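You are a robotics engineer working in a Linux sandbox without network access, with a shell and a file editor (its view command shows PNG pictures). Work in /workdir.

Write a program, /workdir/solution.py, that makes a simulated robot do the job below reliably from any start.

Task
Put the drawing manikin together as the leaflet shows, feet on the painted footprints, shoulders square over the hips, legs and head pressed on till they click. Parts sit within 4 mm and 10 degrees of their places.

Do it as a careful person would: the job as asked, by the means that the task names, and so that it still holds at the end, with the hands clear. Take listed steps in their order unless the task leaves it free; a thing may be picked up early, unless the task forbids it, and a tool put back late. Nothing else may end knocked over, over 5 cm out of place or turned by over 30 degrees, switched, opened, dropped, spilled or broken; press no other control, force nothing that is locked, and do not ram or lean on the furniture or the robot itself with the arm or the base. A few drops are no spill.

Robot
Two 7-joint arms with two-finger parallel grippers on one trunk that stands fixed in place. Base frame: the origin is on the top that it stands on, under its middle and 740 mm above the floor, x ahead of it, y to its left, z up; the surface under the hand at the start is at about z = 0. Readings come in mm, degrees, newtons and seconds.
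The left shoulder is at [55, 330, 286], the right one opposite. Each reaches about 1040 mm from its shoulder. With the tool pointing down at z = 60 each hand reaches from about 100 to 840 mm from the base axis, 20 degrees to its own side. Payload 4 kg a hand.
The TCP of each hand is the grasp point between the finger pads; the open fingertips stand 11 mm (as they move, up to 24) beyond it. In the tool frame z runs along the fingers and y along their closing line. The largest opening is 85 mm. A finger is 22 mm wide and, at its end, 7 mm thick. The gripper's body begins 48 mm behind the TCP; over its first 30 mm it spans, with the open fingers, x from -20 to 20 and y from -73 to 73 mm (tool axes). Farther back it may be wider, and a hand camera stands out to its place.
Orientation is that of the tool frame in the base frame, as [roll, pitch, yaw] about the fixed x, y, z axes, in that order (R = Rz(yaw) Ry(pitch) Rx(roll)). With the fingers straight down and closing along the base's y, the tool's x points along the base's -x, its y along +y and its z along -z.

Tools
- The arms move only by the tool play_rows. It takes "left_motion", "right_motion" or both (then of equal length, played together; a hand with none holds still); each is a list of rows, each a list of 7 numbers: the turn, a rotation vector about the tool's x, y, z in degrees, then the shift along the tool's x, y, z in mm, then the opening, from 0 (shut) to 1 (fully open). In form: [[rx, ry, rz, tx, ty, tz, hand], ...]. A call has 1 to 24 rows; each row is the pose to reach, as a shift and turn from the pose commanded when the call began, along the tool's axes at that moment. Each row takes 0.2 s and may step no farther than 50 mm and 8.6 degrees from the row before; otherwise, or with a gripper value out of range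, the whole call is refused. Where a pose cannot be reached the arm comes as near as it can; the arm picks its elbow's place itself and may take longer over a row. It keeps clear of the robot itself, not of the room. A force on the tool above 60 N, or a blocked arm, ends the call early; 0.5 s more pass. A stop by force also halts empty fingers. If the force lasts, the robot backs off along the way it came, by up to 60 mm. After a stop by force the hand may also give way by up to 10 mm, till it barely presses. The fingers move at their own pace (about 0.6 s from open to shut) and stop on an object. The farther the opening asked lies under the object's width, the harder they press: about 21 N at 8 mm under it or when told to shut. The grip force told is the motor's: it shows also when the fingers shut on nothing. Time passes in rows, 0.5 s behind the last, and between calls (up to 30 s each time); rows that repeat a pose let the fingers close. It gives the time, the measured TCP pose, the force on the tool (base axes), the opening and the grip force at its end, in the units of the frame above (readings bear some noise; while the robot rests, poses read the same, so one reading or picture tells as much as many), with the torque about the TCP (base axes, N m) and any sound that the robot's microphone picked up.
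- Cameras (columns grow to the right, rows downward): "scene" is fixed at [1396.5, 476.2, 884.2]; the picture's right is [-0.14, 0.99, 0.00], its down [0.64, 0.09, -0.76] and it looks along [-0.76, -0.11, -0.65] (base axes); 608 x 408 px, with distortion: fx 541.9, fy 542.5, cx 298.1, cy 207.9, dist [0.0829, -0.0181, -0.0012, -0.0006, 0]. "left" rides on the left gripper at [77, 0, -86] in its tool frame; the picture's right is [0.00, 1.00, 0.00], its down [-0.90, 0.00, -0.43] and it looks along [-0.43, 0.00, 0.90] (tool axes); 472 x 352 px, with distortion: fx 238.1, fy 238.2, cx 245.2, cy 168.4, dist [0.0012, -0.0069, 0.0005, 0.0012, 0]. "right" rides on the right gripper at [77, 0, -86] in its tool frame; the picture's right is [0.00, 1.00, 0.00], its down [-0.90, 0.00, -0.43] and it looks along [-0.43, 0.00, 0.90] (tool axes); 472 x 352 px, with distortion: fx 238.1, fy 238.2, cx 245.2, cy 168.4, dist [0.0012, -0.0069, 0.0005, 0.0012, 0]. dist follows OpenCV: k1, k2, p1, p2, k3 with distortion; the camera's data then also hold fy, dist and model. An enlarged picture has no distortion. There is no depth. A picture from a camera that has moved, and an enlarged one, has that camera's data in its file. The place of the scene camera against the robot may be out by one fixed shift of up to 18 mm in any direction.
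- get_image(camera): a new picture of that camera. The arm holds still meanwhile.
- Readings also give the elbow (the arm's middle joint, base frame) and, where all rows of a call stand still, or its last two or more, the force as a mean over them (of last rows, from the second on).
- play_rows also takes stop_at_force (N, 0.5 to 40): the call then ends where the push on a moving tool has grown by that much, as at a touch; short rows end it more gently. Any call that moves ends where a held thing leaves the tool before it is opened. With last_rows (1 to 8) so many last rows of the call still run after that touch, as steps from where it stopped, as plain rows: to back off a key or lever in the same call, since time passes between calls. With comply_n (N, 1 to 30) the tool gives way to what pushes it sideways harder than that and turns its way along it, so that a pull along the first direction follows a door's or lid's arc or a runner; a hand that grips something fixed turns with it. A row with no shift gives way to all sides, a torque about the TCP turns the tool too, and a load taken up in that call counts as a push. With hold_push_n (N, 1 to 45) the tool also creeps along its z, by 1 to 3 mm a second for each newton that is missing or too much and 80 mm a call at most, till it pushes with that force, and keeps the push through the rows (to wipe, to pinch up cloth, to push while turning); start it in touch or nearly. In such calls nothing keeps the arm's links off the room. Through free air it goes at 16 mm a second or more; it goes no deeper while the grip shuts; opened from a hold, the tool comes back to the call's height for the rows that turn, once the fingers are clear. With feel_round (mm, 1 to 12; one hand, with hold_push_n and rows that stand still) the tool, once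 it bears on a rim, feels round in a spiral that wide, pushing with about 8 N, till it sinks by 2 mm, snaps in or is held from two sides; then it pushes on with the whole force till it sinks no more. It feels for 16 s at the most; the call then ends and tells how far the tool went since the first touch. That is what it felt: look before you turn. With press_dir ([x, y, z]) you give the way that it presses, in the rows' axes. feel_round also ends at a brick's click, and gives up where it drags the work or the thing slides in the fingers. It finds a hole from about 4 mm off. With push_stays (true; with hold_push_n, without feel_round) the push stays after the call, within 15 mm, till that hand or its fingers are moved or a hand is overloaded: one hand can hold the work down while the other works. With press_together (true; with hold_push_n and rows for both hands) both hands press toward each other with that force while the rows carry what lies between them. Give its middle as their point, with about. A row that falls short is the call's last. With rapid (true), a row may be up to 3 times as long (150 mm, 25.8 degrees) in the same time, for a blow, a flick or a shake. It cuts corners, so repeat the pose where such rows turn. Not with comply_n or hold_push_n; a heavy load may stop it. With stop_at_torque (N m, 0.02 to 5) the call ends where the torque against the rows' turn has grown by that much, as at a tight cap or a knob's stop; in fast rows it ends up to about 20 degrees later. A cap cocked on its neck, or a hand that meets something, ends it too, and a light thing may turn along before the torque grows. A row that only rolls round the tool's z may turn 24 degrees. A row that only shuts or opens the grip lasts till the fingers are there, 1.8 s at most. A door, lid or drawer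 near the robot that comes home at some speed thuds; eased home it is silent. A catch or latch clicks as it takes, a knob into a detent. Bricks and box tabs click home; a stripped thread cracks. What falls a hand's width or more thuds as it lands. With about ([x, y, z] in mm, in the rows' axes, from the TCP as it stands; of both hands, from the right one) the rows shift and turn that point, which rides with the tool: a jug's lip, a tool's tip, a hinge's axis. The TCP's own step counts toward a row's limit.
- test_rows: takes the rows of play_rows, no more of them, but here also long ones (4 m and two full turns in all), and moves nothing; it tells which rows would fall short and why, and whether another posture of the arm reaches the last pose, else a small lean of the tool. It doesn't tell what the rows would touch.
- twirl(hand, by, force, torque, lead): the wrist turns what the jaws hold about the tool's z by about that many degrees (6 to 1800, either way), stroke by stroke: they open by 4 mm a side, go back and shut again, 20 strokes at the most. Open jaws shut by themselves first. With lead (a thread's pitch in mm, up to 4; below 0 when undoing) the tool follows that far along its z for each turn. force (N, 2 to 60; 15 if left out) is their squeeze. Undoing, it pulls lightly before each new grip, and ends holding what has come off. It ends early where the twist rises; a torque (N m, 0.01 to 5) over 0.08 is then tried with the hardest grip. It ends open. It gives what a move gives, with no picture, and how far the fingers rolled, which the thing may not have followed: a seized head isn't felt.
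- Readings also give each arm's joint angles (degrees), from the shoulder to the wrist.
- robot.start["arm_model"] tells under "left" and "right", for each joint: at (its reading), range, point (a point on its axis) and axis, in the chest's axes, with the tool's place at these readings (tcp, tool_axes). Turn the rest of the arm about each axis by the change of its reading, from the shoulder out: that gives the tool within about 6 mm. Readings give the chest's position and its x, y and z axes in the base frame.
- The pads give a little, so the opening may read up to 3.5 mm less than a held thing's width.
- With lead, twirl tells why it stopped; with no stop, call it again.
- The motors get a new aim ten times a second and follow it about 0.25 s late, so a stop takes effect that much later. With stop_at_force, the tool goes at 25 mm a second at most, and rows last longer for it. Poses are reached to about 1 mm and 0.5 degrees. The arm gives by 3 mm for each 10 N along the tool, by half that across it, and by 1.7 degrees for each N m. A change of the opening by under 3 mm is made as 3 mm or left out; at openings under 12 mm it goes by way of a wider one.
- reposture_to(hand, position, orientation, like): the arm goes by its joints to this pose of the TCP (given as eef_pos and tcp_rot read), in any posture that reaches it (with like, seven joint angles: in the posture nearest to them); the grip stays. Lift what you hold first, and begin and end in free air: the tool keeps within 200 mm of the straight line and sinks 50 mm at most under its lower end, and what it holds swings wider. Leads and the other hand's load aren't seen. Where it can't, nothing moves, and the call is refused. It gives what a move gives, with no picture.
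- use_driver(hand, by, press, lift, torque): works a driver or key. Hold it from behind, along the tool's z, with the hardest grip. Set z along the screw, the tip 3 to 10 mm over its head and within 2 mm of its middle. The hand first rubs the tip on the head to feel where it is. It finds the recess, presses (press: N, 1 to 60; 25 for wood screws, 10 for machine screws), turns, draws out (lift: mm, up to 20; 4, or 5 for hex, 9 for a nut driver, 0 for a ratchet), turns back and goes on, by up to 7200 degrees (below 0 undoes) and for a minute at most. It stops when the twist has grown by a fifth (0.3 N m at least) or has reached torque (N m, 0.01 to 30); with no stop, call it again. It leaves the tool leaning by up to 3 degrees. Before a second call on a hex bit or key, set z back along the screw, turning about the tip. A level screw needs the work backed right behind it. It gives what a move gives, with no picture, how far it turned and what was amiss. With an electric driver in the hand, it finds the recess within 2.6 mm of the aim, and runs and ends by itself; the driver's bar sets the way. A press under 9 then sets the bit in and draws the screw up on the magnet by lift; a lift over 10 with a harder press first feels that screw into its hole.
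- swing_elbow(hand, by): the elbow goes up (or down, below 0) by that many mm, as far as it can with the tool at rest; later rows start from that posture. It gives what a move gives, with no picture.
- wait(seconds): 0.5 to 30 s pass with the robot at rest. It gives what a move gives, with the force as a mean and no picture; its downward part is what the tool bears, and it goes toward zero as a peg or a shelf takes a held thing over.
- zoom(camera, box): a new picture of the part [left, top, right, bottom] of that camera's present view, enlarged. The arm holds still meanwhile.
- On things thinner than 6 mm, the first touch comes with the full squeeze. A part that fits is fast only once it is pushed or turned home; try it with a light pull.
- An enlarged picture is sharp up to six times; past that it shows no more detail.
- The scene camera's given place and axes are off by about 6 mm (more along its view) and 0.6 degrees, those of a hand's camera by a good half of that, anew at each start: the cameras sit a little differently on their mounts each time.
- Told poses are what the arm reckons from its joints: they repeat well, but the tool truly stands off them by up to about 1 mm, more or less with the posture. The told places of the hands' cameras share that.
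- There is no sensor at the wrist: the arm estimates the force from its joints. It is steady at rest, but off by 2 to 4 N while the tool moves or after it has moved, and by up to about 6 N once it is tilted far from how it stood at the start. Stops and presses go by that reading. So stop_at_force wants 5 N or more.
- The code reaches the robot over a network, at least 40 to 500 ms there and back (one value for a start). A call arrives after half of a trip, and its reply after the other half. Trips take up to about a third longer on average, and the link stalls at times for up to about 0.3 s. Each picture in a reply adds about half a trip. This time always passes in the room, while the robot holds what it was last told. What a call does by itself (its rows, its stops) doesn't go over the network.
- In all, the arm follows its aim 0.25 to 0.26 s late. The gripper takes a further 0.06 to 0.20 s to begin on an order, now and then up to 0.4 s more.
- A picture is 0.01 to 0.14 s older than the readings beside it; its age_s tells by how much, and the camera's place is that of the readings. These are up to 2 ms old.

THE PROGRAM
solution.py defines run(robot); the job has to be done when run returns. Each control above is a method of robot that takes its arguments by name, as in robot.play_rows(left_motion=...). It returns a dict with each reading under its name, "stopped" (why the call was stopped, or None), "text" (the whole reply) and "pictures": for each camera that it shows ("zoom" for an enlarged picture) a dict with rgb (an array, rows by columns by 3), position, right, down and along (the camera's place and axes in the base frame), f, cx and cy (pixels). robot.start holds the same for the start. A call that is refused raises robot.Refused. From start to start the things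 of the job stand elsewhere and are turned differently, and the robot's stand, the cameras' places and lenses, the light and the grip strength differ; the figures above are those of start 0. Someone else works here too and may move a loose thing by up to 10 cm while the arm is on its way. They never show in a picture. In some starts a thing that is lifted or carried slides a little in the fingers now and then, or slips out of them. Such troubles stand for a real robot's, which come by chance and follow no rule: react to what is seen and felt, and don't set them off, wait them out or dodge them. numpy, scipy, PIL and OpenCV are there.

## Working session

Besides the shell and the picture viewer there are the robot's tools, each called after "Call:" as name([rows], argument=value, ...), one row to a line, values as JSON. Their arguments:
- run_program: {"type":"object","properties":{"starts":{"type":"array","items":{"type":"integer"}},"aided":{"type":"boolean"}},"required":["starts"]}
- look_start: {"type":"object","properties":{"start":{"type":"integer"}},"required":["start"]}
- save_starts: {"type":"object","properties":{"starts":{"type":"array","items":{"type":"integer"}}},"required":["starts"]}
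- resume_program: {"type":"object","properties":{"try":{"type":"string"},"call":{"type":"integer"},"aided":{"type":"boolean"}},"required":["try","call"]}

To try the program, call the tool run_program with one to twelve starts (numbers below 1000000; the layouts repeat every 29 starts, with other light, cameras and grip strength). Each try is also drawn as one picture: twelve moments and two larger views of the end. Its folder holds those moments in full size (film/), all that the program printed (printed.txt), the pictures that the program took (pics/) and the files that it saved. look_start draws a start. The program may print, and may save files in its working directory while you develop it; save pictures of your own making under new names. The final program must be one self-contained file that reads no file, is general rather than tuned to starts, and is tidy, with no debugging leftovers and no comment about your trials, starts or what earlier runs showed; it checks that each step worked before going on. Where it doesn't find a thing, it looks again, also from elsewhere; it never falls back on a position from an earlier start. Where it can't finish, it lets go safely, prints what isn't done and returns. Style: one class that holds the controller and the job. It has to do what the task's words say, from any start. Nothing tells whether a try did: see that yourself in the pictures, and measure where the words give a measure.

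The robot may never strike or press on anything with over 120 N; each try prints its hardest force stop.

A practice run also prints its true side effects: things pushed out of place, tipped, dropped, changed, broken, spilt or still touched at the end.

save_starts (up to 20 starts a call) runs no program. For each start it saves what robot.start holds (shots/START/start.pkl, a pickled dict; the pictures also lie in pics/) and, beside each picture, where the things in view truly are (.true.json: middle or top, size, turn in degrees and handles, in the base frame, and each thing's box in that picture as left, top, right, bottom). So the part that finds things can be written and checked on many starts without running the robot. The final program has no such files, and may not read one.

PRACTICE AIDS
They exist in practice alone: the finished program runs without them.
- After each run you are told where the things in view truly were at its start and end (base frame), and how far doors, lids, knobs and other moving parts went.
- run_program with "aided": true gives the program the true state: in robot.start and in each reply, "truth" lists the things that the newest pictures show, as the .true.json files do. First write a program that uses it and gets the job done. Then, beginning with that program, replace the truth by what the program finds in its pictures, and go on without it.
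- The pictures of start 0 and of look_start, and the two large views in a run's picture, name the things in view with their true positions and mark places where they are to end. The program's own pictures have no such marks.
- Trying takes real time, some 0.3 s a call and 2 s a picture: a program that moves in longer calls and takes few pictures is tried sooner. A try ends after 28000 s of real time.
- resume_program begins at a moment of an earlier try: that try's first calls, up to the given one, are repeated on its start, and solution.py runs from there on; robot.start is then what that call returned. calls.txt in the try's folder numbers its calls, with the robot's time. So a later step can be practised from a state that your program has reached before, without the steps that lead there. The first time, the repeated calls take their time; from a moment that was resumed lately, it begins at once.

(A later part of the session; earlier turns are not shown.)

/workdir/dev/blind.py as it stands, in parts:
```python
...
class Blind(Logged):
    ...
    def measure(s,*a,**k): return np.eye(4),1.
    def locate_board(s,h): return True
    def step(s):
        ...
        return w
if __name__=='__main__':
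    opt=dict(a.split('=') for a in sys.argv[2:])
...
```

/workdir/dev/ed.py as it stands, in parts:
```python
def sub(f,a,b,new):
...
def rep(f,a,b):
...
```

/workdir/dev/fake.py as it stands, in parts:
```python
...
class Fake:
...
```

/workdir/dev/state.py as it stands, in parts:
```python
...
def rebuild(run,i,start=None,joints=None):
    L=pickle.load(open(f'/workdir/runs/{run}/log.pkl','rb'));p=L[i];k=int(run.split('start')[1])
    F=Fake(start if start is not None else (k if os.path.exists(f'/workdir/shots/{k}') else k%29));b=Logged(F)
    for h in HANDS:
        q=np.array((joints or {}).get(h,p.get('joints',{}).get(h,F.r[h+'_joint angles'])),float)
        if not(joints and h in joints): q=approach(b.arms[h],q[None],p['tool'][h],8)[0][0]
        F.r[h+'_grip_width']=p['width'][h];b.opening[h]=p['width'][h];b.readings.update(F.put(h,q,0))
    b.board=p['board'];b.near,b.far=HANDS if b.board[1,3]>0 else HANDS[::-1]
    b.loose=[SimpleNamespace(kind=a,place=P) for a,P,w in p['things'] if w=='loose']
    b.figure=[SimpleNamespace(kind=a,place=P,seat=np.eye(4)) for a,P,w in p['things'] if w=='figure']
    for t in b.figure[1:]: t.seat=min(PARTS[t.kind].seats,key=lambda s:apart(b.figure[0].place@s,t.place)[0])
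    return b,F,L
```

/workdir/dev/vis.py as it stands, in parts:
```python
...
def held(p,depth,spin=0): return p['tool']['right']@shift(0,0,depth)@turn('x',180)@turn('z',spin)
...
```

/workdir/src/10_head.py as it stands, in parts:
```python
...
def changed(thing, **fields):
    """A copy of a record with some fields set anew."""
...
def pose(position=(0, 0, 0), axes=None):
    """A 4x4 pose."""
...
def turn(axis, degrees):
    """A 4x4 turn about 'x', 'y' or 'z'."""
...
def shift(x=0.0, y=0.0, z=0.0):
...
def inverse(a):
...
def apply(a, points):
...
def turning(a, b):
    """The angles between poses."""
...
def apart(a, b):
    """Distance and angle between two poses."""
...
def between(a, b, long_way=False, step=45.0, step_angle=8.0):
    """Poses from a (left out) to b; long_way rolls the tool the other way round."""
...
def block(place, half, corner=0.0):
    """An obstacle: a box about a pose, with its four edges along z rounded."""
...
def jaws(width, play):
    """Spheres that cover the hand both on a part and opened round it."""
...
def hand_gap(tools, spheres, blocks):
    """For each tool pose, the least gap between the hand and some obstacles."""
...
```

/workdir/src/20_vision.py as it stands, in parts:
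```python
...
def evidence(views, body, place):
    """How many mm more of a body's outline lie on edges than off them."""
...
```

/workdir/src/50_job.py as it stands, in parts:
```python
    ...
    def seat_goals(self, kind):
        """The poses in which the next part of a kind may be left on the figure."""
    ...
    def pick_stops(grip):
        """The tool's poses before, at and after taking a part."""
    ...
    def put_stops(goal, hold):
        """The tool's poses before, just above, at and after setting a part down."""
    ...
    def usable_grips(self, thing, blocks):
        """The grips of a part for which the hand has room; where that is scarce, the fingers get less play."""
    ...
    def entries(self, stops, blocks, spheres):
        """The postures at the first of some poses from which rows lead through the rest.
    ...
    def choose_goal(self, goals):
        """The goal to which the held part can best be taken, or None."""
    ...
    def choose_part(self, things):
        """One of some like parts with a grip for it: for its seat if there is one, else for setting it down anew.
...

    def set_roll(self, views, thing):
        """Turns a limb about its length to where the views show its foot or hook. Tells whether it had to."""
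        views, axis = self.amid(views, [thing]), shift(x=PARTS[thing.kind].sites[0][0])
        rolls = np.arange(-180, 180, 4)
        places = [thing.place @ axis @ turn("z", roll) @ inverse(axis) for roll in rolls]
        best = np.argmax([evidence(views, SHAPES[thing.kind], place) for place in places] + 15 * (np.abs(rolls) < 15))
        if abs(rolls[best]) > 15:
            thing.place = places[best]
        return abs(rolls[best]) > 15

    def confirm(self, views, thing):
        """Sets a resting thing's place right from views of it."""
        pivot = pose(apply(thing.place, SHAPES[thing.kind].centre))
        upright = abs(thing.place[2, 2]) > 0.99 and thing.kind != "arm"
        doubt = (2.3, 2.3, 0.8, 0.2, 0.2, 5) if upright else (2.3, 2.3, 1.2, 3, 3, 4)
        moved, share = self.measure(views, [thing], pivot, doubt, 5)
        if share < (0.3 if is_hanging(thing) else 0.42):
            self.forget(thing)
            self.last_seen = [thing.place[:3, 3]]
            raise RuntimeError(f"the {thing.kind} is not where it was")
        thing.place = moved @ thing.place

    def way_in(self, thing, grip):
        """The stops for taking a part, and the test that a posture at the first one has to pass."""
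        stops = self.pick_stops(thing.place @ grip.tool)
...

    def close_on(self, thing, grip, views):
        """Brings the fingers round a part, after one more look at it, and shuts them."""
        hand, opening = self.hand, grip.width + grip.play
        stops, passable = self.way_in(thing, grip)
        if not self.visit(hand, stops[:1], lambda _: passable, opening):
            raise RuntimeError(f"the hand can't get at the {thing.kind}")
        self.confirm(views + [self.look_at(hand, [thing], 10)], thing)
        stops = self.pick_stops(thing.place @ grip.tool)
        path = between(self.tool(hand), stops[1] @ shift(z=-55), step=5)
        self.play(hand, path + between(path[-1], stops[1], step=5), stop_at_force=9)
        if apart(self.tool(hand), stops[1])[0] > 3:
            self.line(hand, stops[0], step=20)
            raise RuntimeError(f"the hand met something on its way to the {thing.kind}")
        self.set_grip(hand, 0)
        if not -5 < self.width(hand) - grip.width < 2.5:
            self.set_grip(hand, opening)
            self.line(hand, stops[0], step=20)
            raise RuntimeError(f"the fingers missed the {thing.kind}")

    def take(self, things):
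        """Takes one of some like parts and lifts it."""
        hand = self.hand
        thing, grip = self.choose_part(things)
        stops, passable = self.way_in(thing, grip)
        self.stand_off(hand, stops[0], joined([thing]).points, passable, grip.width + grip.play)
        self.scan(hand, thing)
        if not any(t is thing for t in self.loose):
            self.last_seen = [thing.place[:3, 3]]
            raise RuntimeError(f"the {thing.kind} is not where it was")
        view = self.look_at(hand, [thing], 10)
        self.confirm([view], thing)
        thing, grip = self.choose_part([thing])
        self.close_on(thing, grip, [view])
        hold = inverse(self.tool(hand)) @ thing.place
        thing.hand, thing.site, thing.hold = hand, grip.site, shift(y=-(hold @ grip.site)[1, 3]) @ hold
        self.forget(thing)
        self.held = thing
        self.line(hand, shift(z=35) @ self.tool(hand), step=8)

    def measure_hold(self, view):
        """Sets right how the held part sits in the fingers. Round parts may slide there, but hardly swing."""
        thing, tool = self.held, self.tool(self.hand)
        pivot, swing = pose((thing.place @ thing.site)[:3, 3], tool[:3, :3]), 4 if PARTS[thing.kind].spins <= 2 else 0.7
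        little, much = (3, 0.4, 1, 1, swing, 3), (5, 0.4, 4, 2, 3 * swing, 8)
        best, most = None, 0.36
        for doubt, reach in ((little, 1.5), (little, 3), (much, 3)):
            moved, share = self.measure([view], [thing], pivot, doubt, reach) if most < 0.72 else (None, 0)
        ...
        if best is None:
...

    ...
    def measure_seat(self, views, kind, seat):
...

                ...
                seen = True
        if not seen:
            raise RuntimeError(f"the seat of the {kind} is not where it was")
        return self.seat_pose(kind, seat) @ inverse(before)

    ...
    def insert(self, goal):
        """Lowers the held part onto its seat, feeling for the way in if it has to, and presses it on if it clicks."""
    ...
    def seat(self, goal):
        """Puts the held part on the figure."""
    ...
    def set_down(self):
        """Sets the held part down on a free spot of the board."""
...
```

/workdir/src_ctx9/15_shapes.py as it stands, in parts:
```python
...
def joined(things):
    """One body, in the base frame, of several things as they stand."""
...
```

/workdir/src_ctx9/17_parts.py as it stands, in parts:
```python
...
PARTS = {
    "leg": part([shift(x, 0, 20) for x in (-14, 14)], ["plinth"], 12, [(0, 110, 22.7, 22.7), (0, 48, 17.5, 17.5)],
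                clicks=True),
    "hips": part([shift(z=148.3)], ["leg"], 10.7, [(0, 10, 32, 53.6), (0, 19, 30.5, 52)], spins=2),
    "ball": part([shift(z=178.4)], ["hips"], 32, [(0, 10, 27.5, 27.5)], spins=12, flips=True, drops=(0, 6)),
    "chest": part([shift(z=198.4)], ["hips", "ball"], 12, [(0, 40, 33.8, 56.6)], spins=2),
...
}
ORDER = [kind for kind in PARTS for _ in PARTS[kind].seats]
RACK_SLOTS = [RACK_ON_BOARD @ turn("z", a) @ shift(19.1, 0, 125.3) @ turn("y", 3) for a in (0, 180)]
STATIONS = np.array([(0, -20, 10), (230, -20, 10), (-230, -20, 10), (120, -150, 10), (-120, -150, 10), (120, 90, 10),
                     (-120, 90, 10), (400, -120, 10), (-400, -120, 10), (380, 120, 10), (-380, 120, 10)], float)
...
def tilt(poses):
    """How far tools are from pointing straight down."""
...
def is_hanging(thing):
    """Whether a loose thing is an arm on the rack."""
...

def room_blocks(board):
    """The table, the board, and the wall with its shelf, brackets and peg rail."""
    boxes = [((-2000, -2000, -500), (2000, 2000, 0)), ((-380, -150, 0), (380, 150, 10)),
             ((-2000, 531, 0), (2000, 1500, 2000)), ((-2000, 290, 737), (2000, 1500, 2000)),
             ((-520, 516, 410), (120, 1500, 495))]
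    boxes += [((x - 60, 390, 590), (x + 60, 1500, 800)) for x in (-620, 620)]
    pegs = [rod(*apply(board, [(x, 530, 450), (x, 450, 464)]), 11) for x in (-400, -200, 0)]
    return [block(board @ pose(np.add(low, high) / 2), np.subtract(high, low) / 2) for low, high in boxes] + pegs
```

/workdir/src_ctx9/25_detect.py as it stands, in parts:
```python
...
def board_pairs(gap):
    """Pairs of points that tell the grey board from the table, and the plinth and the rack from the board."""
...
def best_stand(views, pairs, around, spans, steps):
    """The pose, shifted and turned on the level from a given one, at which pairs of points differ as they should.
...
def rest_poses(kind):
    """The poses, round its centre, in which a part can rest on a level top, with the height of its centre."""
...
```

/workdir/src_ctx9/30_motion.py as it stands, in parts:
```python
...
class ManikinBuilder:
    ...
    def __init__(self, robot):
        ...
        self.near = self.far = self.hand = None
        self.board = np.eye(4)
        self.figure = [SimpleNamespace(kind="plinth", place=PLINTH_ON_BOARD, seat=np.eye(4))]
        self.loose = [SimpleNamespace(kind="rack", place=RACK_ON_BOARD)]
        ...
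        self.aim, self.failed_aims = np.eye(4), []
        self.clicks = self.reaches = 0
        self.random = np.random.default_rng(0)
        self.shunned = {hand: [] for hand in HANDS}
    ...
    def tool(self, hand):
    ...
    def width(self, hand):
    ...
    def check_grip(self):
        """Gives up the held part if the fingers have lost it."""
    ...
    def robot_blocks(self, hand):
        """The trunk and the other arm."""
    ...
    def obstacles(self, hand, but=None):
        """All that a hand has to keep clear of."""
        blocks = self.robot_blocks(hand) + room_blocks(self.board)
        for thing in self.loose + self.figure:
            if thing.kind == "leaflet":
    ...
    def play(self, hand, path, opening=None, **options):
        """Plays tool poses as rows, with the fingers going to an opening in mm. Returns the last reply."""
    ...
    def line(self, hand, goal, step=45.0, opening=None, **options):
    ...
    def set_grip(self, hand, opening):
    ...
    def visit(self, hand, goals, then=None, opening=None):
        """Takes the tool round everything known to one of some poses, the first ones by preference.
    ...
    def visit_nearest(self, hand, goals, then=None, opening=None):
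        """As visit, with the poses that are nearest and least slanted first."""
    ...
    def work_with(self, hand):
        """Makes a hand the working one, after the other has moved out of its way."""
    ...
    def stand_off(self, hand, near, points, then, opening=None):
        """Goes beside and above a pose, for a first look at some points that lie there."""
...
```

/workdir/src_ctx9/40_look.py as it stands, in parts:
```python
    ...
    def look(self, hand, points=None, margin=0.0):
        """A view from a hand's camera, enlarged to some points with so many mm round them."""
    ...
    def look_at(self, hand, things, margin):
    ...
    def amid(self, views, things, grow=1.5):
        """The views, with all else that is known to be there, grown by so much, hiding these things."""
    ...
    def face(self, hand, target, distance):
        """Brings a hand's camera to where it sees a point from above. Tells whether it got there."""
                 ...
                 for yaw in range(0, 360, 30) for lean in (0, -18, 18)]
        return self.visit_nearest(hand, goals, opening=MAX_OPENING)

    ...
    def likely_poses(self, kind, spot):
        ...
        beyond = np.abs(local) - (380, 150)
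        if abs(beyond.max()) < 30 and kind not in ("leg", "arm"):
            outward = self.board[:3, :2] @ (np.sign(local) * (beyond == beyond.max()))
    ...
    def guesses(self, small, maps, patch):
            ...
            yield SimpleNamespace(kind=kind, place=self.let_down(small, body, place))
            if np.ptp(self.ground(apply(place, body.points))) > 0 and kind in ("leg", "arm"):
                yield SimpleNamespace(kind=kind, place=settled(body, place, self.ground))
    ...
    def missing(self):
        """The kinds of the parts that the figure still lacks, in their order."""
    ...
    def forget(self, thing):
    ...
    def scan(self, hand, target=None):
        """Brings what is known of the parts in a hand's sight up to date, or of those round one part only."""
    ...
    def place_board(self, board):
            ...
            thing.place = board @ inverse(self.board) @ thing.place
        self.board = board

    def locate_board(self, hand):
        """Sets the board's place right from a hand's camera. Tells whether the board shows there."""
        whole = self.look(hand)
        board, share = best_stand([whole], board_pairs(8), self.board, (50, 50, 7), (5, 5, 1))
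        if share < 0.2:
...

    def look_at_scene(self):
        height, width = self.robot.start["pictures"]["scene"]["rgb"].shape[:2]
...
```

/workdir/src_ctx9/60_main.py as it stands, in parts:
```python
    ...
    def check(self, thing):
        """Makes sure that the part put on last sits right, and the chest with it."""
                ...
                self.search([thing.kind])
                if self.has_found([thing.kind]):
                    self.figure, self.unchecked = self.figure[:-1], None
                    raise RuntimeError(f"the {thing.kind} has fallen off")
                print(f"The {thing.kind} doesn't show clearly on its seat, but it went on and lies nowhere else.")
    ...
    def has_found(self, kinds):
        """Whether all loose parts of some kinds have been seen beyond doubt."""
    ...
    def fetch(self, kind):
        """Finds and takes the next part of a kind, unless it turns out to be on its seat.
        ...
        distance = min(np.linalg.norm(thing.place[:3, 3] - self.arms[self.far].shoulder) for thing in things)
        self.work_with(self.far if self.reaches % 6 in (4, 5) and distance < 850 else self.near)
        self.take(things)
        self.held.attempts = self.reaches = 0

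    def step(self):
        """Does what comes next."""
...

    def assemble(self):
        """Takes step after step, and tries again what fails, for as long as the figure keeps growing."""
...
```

```bash
cd /workdir/dev; python3 - <<'E'
from ed import *
rep('50_job.py','''            raise RuntimeError(f"the {thing.kind} is not where it was")
        thing.place = moved @ thing.place
''','''            raise RuntimeError(f"the {thing.kind} is not where it was")
        thing.place = moved @ thing.place
        if thing.kind in LIMBS and not is_hanging(thing):
            self.set_roll(views, thing)
''')
sub('50_job.py','    def set_roll(','    def confirm(','''    def set_roll(self, views, thing):
        """Turns a limb about its length to where the views show its foot or hook, if that is elsewhere."""
        views, axis = self.amid(views, [thing]), shift(x=PARTS[thing.kind].sites[0][0])
        rolls = np.arange(-180, 180, 4)
        places = [thing.place @ axis @ turn("z", roll) @ inverse(axis) for roll in rolls]
        best = np.argmax([evidence(views, SHAPES[thing.kind], place) for place in places] + 15 * (np.abs(rolls) < 15))
        if abs(rolls[best]) > 15:
            thing.place = places[best]

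''')
rep('17_parts.py','''ORDER = [kind''','''LIMBS = ("leg", "arm")
ORDER = [kind''')
rep('40_look.py','''kind not in ("leg", "arm")''','kind not in LIMBS')
rep('40_look.py','''kind in ("leg", "arm")''','kind in LIMBS')
sub('50_job.py','    def close_on(','    def measure_hold(','''    def close_on(self, thing, grip, views):
        """Brings the fingers round a part, after one more look at it, and shuts them.

        Tells to which side, along their closing line, the part has drawn the tool."""
        hand, opening = self.hand, grip.width + grip.play
        stops, passable = self.way_in(thing, grip)
        if not self.visit(hand, stops[:1], lambda _: passable, opening):
            raise RuntimeError(f"the hand can't get at the {thing.kind}")
        self.confirm(views + [self.look_at(hand, [thing], 10)], thing)
        if turning(thing.place @ grip.tool, stops[1]) > 15:
            raise RuntimeError(f"the {thing.kind} is turned otherwise than it seemed")
        stops = self.pick_stops(thing.place @ grip.tool)
        path = between(self.tool(hand), stops[1] @ shift(z=-55), step=5)
        self.play(hand, path + between(path[-1], stops[1], step=5), stop_at_force=9)
        arrived = self.tool(hand)
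        if apart(arrived, stops[1])[0] > 3:
            self.line(hand, stops[0], step=20)
            raise RuntimeError(f"the hand met something on its way to the {thing.kind}")
        self.set_grip(hand, 0)
        if not -5 < self.width(hand) - grip.width < 2.5:
            self.set_grip(hand, opening)
            self.line(hand, stops[0], step=20)
            raise RuntimeError(f"the fingers missed the {thing.kind}")
        return np.copysign(1, (inverse(arrived) @ self.tool(hand))[1, 3])

    def lift_off(self, thing, grip, side):
        """Lifts a gripped part gently. Tells where the tool was before.

        A hook binds in its slot if it is gripped off centre; then the fingers take it anew, a little to one side."""
        hand, first = self.hand, self.tool(self.hand)
        for aside in (0, 2, -2, 3.5, -3.5):
            if aside:
                self.play(hand, [first @ shift(y=side * aside)] * 3, stop_at_force=9)
                self.set_grip(hand, 0)
            gripped = self.tool(hand)
            self.play(hand, [shift(z=z) @ gripped for z in (*range(1, 12), *range(12, 37, 3))], stop_at_force=7)
            if self.tool(hand)[2, 3] > gripped[2, 3] + 11 or self.width(hand) < 5:
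                return gripped
            self.set_grip(hand, grip.width + grip.play)
        self.line(hand, first @ shift(z=-70), step=20)
        raise RuntimeError(f"the {thing.kind} doesn't come free")

    def take(self, things):
        """Takes one of some like parts and lifts it."""
        hand = self.hand
        thing, grip = self.choose_part(things)
        stops, passable = self.way_in(thing, grip)
        self.stand_off(hand, stops[0], joined([thing]).points, passable, grip.width + grip.play)
        self.scan(hand, thing)
        if not any(t is thing for t in self.loose):
            self.last_seen = [thing.place[:3, 3]]
            raise RuntimeError(f"the {thing.kind} is not where it was")
        view = self.look_at(hand, [thing], 10)
        self.confirm([view], thing)
        thing, grip = self.choose_part([thing])
        side = self.close_on(thing, grip, [view])
        hold = inverse(self.lift_off(thing, grip, side)) @ thing.place
        thing.hand, thing.site, thing.hold = hand, grip.site, shift(y=-(hold @ grip.site)[1, 3]) @ hold
        thing.place, thing.attempts = self.tool(hand) @ thing.hold, 0
        self.forget(thing)
        self.held = thing
        self.check_grip()

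''')
rep('60_main.py','''        self.held.attempts = self.reaches = 0
''','''        self.reaches = 0
''')
rep('60_main.py','''                if self.has_found([thing.kind]):
                    self.figure, self.unchecked = self.figure[:-1], None
                    raise RuntimeError(f"the {thing.kind} has fallen off")''','''                if self.has_found([thing.kind]) or (PARTS[thing.kind].clicks and not thing.clicked):
                    self.figure, self.unchecked = self.figure[:-1], None
                    raise RuntimeError(f"the {thing.kind} has not stayed on its seat")''')
# a shifted board
rep('17_parts.py','''def room_blocks(board):
    """The table, the board, and the wall with its shelf, brackets and peg rail."""
    boxes = [((-2000, -2000, -500), (2000, 2000, 0)), ((-380, -150, 0), (380, 150, 10)),
             ((-2000, 531, 0), (2000, 1500, 2000)), ((-2000, 290, 737), (2000, 1500, 2000)),
             ((-520, 516, 410), (120, 1500, 495))]
    boxes += [((x - 60, 390, 590), (x + 60, 1500, 800)) for x in (-620, 620)]
    pegs = [rod(*apply(board, [(x, 530, 450), (x, 450, 464)]), 11) for x in (-400, -200, 0)]
    return [block(board @ pose(np.add(low, high) / 2), np.subtract(high, low) / 2) for low, high in boxes] + pegs''',
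'''def room_blocks(workplace):
    """The table, and the wall with its shelf, brackets and peg rail, round the place where the board belongs."""
    boxes = [((-2000, -2000, -500), (2000, 2000, 0)), ((-2000, 531, 0), (2000, 1500, 2000)),
             ((-2000, 290, 737), (2000, 1500, 2000)), ((-520, 516, 410), (120, 1500, 495))]
    boxes += [((x - 60, 390, 590), (x + 60, 1500, 800)) for x in (-620, 620)]
    pegs = [rod(*apply(workplace, [(x, 530, 450), (x, 447, 464)]), 13) for x in (-400, -200, 0)]
    return [block(workplace @ pose(np.add(low, high) / 2), np.subtract(high, low) / 2) for low, high in boxes] + pegs''')
rep('30_motion.py','''        blocks = self.robot_blocks(hand) + room_blocks(self.board)
''','''        blocks = self.robot_blocks(hand) + room_blocks(self.workplace) + [block(self.board @ shift(z=5), (380, 150, 5))]
''')
rep('30_motion.py','''        self.board = np.eye(4)
''','''        self.board = self.workplace = np.eye(4)
''')
rep('30_motion.py','''        self.clicks = self.reaches = 0
''','''        self.clicks = self.reaches = self.surprises = 0
''')
rep('40_look.py','''        self.board = board

    def locate_board(self, hand):
        """Sets the board's place right from a hand's camera. Tells whether the board shows there."""
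        whole = self.look(hand)
        board, share = best_stand([whole], board_pairs(8), self.board, (50, 50, 7), (5, 5, 1))''','''        self.board = self.workplace = board

    def locate_board(self, hand, spans=(50, 50, 7)):
        """Sets the board's place right from a hand's camera. Tells whether the board shows there."""
        whole = self.look(hand)
        board, share = best_stand([changed(whole, hiders=whole.hiders + whole.load)], board_pairs(8), self.board, spans, (5, 5, 1))''')
rep('40_look.py','''    def look_at_scene(self):''','''    def find_board_again(self):
        """Looks whether the board has been shifted with all that stands on it; the room stays where it is."""
        workplace, self.surprises = self.workplace, 0
        if self.face(self.hand, apply(self.board, STATIONS[0]), 400) and self.locate_board(self.hand, (110, 110, 14)):
            self.workplace = workplace
            self.scan(self.hand)

    def look_at_scene(self):''')
rep('40_look.py','''        return self.visit_nearest(hand, goals, opening=MAX_OPENING)''','''        return self.visit_nearest(hand, goals, opening=None if self.held else MAX_OPENING)''')
rep('50_job.py','''        if not seen:
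            raise''','''        self.surprises = 0 if seen else self.surprises + 1
        if not seen:
            raise''')
sub('60_main.py','    def step(','    def assemble(','''    def place_held(self):
        """Seats the held part, or sets it down if that can't be done. An arm from the rack is set down only at the last."""
        thing = self.held
        thing.attempts += 1
        hung = is_hanging(changed(thing, place=thing.rest))
        to_seat = thing.attempts <= (9 if hung else 3) and self.hand == self.near
        goal = self.choose_goal(self.seat_goals(thing.kind)) if to_seat else None
        if goal is not None:
            self.seat(goal)
        elif to_seat and hung:
            raise RuntimeError("there is no way to the arm's seat")
        else:
            self.set_down()

    def step(self):
        """Does what comes next."""
        if self.surprises >= 2:
            self.find_board_again()
        if self.unchecked is not None:
            self.check(self.unchecked)
        elif self.held is None:
            self.fetch(self.missing()[0])
        else:
            self.place_held()

''')
rep('60_main.py','''        self.work_with(self.far if self.reaches % 6 in (4, 5) and distance < 850 else self.near)''','''        in_reach = distance < 850 and not any(map(is_hanging, things))
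        self.work_with(self.far if self.reaches % 6 in (4, 5) and in_reach else self.near)''')
E
sed -i 's/    def locate_board(s,h): return True/    def locate_board(s,h,*a): return True\n    def set_roll(s,*a): pass/' blind.py; sed -i "s/    b.board=p\['board'\];b.near,b.far=HANDS if b.board\[1,3\]>0 else HANDS\[::-1\]/    b.board=b.workplace=p['board'];b.near,b.far=HANDS if b.board[1,3]>0 else HANDS[::-1];b.hand=p['hand']/" state.py
export OMP_NUM_THREADS=1; (NF=6 timeout 560 python3 blind.py "[0,5,9,14,18]" lying=arm seed=1 2>&1 | grep -v "^FAKE seated" | tr '\n' ' ' | sed 's/-- /\n/g' | cut -c1-700 > /tmp/b1.txt) & (NF=6 timeout 560 python3 blind.py "[0,5,9,14,18]" slip=arm seed=2 2>&1 | grep -v "^FAKE seated" | tr '\n' ' ' | sed 's/-- /\n/g' | cut -c1-700 > /tmp/b2.txt); wait; cat /tmp/b1.txt; echo; cat /tmp/b2.txt
```

```text
0 FAKE scatter arm [-34.5 -33.3  23.5] up [-0.2 -1.   0. ] grip hips (127, 30); FAKE seated hips [ 0. -0. -1.] 0.0 grip arm None; FAKE seated arm [-0. -0. -1.] 0.0 grip arm None; grip arm None; FAKE set down arm [-89.3 -71.1  23.5] [-0.2 -1.   0. ] grip arm None; grip arm None; FAKE set down arm [-89.3 -71.1  23.5] [-0.2 -1.   0. ] grip arm None; grip arm None; FAKE set down arm [-89.3 -71.1  23.5] [-0.2 -1.   0. ] grip arm None; grip arm None; FAKE set down arm [-89.3 -71.1  23.5] [-0.2 -1.   0. ] grip arm None; grip arm None; FAKE set down arm [-89.3 -71.1  23.5] [-0.2 -1.   0. ] grip arm None; grip arm None; FAKE set down arm [-89.3 -71.1  23.5] [-0.2 -1.   0. ] grip arm None; grip arm No
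5 FAKE scatter arm [ -51.6 -132.3   13.1] up [1.  0.  0.2] grip arm (222, 19); FAKE seated arm [ 0. -0. -1.] -0.0 The manikin is put together. END 319.3 cpu 57 rep 17 seated 9 
9 FAKE scatter arm [ 113.6 -166.4   23.4] up [-0.2 -1.   0.1] grip arm None; FAKE seated arm [ 0. -0. -1.] -0.0 grip arm None; grip arm None; FAKE set down arm [  77.9 -102.6   23.5] [-0.2 -1.   0. ] grip arm None; grip arm None; FAKE set down arm [  77.9 -102.6   23.5] [-0.2 -1.   0. ] grip arm None; grip arm None; FAKE set down arm [  77.9 -102.6   23.5] [-0.2 -1.   0. ] grip arm None; grip arm None; FAKE set down arm [  77.9 -102.6   23.5] [-0.2 -1.   0. ] grip arm None; grip arm None; FAKE set down arm [  77.9 -102.6   23.5] [-0.2 -1.   0. ] grip arm None; grip arm None; FAKE set down arm [  77.9 -102.6   23.5] [-0.2 -1.   0. ] grip arm None; grip arm None; FAKE set down arm [  77.9 -102
14 FAKE scatter arm [ 52.4 120.   23.5] up [-0.2  1.   0. ] grip leg (144, 15); FAKE seated leg [-0. -0. -1.] 0.0 grip arm None; FAKE seated arm [-0. -0. -1.] -0.0 grip arm None; grip arm None; FAKE set down arm [-137.9  135.9   23.5] [-0.2  1.   0. ] grip arm None; grip arm None; FAKE set down arm [-137.9  135.9   23.5] [-0.2  1.   0. ] grip arm None; grip arm None; FAKE set down arm [-137.9  135.9   23.5] [-0.2  1.   0. ] grip arm None; grip arm None; FAKE set down arm [-137.9  135.9   23.5] [-0.2  1.   0. ] grip arm None; grip arm None; FAKE set down arm [-137.9  135.9   23.5] [-0.2  1.   0. ] grip arm None; grip arm None; FAKE set down arm [-137.9  135.9   23.5] [-0.2  1.   0. ] grip arm
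18 FAKE scatter arm [ 113.6 -166.4   23.4] up [-0.2 -1.   0.1] grip leg (127, 0); FAKE seated leg [-0.  0. -1.] 0.0 grip arm None; FAKE seated arm [-0. -0. -1.] -0.0 grip arm None; grip arm None; FAKE set down arm [  84.9 -123.3   23.5] [-0.2 -1.   0. ] grip arm None; grip arm None; FAKE set down arm [  84.9 -123.3   23.5] [-0.2 -1.   0. ] grip arm None; grip arm None; FAKE set down arm [  84.9 -123.3   23.5] [-0.2 -1.   0. ] grip arm None; grip arm None; FAKE set down arm [  84.9 -123.3   23.5] [-0.2 -1.   0. ] grip arm None; grip arm None; FAKE set down arm [  84.9 -123.3   23.5] [-0.2 -1.   0. ] grip arm None; grip arm None; FAKE set down arm [  84.9 -123.3   23.5] [-0.2 -1.   0. ] grip a


0 FAKE seated leg [-0.  0. -1.] -0.0 grip hips (127, 30); FAKE seated hips [ 0. -0. -1.] 0.0 grip arm (117, 3); FAKE scatter arm [322.5 139.9  14.2] up [0.3 1.  0. ] Trying again: the arm has left the fingers. grip arm None; FAKE seated arm [-0. -0. -1.] -0.0 grip arm None; grip arm None; FAKE set down arm [186.8  -7.3  14.2] [0.3 1.  0. ] grip arm None; grip arm None; FAKE set down arm [186.8  -7.3  14.2] [0.3 1.  0. ] grip arm None; grip arm None; FAKE set down arm [186.8  -7.3  14.2] [0.3 1.  0. ] grip arm None; grip arm None; FAKE set down arm [186.8  -7.3  14.2] [0.3 1.  0. ] grip arm None; grip arm None; FAKE set down arm [186.8  -7.3  14.2] [0.3 1.  0. ] grip arm None; grip arm None; 
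5 FAKE seated leg [ 0.  0. -1.] 0.0 grip arm (104, 3); FAKE scatter arm [329.   26.6  14.2] up [0.3 1.  0. ] Trying again: the arm has left the fingers. grip arm None; FAKE seated arm [ 0. -0. -1.] -0.0 grip arm None; grip arm None; FAKE set down arm [ 281.7 -106.9   14.2] [0.3 1.  0. ] grip arm None; grip arm None; FAKE set down arm [ 281.7 -106.9   14.2] [0.3 1.  0. ] grip arm None; grip arm None; FAKE set down arm [ 281.7 -106.9   14.2] [0.3 1.  0. ] grip arm None; grip arm None; FAKE set down arm [ 281.7 -106.9   14.2] [0.3 1.  0. ] grip arm None; grip arm None; FAKE set down arm [ 281.7 -106.9   14.2] [0.3 1.  0. ] grip arm None; grip arm None; FAKE set down arm [ 281.7 -106.9   14.2] [
9 FAKE seated leg [-0.  0. -1.] -0.0 FAKE scatter arm [329.   26.6  14.2] up [0.3 1.  0. ] Trying again: the arm has left the fingers. grip arm None; FAKE seated arm [ 0. -0. -1.] -0.0 grip arm None; grip arm None; FAKE set down arm [ 281.7 -106.9   14.2] [0.3 1.  0. ] grip arm None; grip arm None; FAKE set down arm [ 281.7 -106.9   14.2] [0.3 1.  0. ] grip arm None; grip arm None; FAKE set down arm [ 281.7 -106.9   14.2] [0.3 1.  0. ] grip arm None; grip arm None; FAKE set down arm [ 281.7 -106.9   14.2] [0.3 1.  0. ] grip arm None; grip arm None; FAKE set down arm [ 281.7 -106.9   14.2] [0.3 1.  0. ] grip arm None; grip arm None; FAKE set down arm [ 281.7 -106.9   14.2] [0.3 1.  0. ] grip 
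14 grip leg (144, 15); FAKE seated leg [-0. -0. -1.] 0.0 grip arm (103, 3); FAKE scatter arm [329.   26.6  14.2] up [0.3 1.  0. ] Trying again: the arm has left the fingers. grip arm None; FAKE seated arm [-0. -0. -1.] 0.0 grip arm None; grip arm None; FAKE set down arm [ 341.7 -106.9   14.2] [0.3 1.  0. ] grip arm None; grip arm None; FAKE set down arm [ 341.7 -106.9   14.2] [0.3 1.  0. ] grip arm None; grip arm None; FAKE set down arm [ 341.7 -106.9   14.2] [0.3 1.  0. ] grip arm None; grip arm None; FAKE set down arm [ 341.7 -106.9   14.2] [0.3 1.  0. ] grip arm None; grip arm None; FAKE set down arm [ 341.7 -106.9   14.2] [0.3 1.  0. ] grip arm None; grip arm None; FAKE set down arm [ 34
18 grip leg (127, 0); FAKE seated leg [-0.  0. -1.] 0.0 grip arm (103, 3); FAKE scatter arm [329.   26.6  14.2] up [0.3 1.  0. ] Trying again: the arm has left the fingers. grip arm None; FAKE seated arm [-0. -0. -1.] 0.0 grip arm None; grip arm None; FAKE set down arm [ 281.7 -106.9   14.2] [0.3 1.  0. ] grip arm None; grip arm None; FAKE set down arm [ 281.7 -106.9   14.2] [0.3 1.  0. ] grip arm None; grip arm None; FAKE set down arm [ 281.7 -106.9   14.2] [0.3 1.  0. ] grip arm None; grip arm None; FAKE set down arm [ 281.7 -106.9   14.2] [0.3 1.  0. ] grip arm None; grip arm None; FAKE set down arm [ 281.7 -106.9   14.2] [0.3 1.  0. ] grip arm None; grip arm None; FAKE set down arm [ 281
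```

```bash
cd /workdir/dev
cat > /tmp/t14.py <<'E'
import sys; sys.path.insert(0,'/workdir/dev')
from blind import *
def setup(k):
    F=Fake(k);b=Blind(F);b.place_board(F.board);b.near,b.far=HANDS if F.board[1,3]>0 else HANDS[::-1];b.hand=b.far
    b.loose=[changed(t,merit=2) for t in F.things if t.kind in('leaflet','rack')]
    b.work_with(b.near)
    for kind in ('leg','hips','ball','chest'):
        for s in PARTS[kind].seats: b.figure.append(SimpleNamespace(kind=kind,seat=s,place=b.figure[0].place@s))
    return b,F
if __name__=='__main__':
  print([np.round(R[2,:3],2) for R in rest_poses('arm')[::24]],len(rest_poses('arm')))
  b,F=setup(int(sys.argv[1]))
  for R in rest_poses('arm')[::24]:
    t=SimpleNamespace(kind='arm',place=b.board@shift(100,-90,10)@R);blocks=b.obstacles(b.hand)
    grips=b.usable_grips(t,blocks)
    for gi,goal in enumerate(b.seat_goals('arm')):
        puts=np.array([goal.place@g.tool for g in grips]);W=np.array([g.width for g in grips]);out=[]
        for w in sorted(set(W)):
            s=(W==w)&(tilt(puts)<93);gap=hand_gap(puts[s],jaws(w,PUT_PLAY),blocks);ok=np.flatnonzero(s)[gap>.8]
            n=sum(len(b.entries(b.put_stops(goal,inverse(grips[i].tool)),blocks,jaws(w,PUT_PLAY)))>0 for i in ok[:150])
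            out.append((float(w),int(s.sum()),round(float(gap.max()),1) if s.any() else None,len(ok),n))
        print(np.round(R[2,:3],2),'seat',gi,out)
E
OMP_NUM_THREADS=1 python3 /tmp/t14.py 18
```

```text
[array([0.3, 1. , 0. ]), array([ 0.3, -1. ,  0. ]), array([-0.8, -0.6,  0. ]), array([-0.8,  0.6,  0. ]), array([-1.,  0.,  0.]), array([-0.2,  1. ,  0. ]), array([-0.2, -1. ,  0. ]), array([1. , 0. , 0.2])] 192
[0.3 1.  0. ] seat 0 [(13.0, 142, 3.8, 18, 0), (16.0, 189, -2.1, 0, 0), (18.8, 35, -2.8, 0, 0)]
[0.3 1.  0. ] seat 1 [(13.0, 142, 3.8, 20, 0), (16.0, 189, -2.1, 0, 0), (18.8, 35, -2.8, 0, 0)]
[ 0.3 -1.   0. ] seat 0 [(13.0, 96, 3.4, 11, 0), (16.0, 94, -2.2, 0, 0), (18.8, 20, -2.9, 0, 0)]
[ 0.3 -1.   0. ] seat 1 [(13.0, 96, 3.4, 9, 0), (16.0, 94, -2.2, 0, 0), (18.8, 20, -2.9, 0, 0)]
[-0.8 -0.6  0. ] seat 0 [(13.0, 101, -10.3, 0, 0), (16.0, 96, -20.9, 0, 0), (18.8, 114, -7.0, 0, 0)]
[-0.8 -0.6  0. ] seat 1 [(13.0, 101, -10.3, 0, 0), (16.0, 96, -20.9, 0, 0), (18.8, 114, -7.0, 0, 0)]
[-0.8  0.6  0. ] seat 0 [(13.0, 107, -10.3, 0, 0), (16.0, 110, -16.4, 0, 0), (18.8, 156, -7.0, 0, 0)]
[-0.8  0.6  0. ] seat 1 [(13.0, 107, -10.3, 0, 0), (16.0, 110, -16.4, 0, 0), (18.8, 156, -7.0, 0, 0)]
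[-1.  0.  0.] seat 0 [(13.0, 110, -6.5, 0, 0), (16.0, 168, -8.0, 0, 0), (18.8, 226, 1.1, 1, 1)]
[-1.  0.  0.] seat 1 [(13.0, 110, -6.5, 0, 0), (16.0, 168, -8.0, 0, 0), (18.8, 226, 1.1, 1, 1)]
[-0.2  1.   0. ] seat 0 [(13.0, 143, -1.1, 0, 0), (16.0, 141, -7.1, 0, 0)]
[-0.2  1.   0. ] seat 1 [(13.0, 143, -1.1, 0, 0), (16.0, 141, -7.1, 0, 0)]
[-0.2 -1.   0. ] seat 0 [(13.0, 110, -1.7, 0, 0), (16.0, 100, -7.7, 0, 0)]
[-0.2 -1.   0. ] seat 1 [(13.0, 110, -1.7, 0, 0), (16.0, 100, -7.7, 0, 0)]
[1.  0.  0.2] seat 0 [(13.0, 448, 5.0, 411, 98), (16.0, 781, 5.0, 538, 99), (18.8, 887, 5.0, 588, 117)]
[1.  0.  0.2] seat 1 [(13.0, 448, 5.0, 448, 20), (16.0, 781, 5.0, 538, 32), (18.8, 887, 5.0, 588, 23)]
```

```bash
cd /workdir; ls; wc -l src/*.py; cat dev/driver.py; cat dev/build.py; cat /tmp/f.sh
```

```text
dev
pics
runs
shots
solution.py
src
src_ctx4
src_ctx5
src_ctx6
src_ctx8
src_ctx9
start0
   354 src/10_head.py
   168 src/15_shapes.py
    78 src/17_parts.py
   195 src/20_vision.py
   170 src/25_detect.py
   436 src/30_motion.py
   291 src/40_look.py
   376 src/50_job.py
   224 src/60_main.py
  2292 total
import sys; sys.path.insert(0,'/workdir/dev')
import exp
from exp import *
def run(robot):
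    out=sys.stdout;f=open('detail.txt','w',buffering=1)
    class Tee:
        def write(s,t):
            f.write(t)
            if t.startswith(('Trying','Giving','The ')): out.write(t[:110]+'\n')
        def flush(s): pass
    sys.stdout=Tee()
    b=Logged(robot)
    try: b.build()
    except Exception: traceback.print_exc(file=f);raise
    finally:
        b.save();sys.stdout=out;print('clock',b.readings['clock'])
import glob,sys
open(sys.argv[1] if len(sys.argv)>1 else '/workdir/solution.py','w').write(''.join(open(f).read() for f in sorted(glob.glob('/workdir/src/*.py'))))
grep -vE "^FAKE seated" | sed -E 's/FAKE seated.*//; s/The manikin is put together.//' | tr '\n' ' ' | sed 's/-- /\n/g' | cut -c1-330; echo
```

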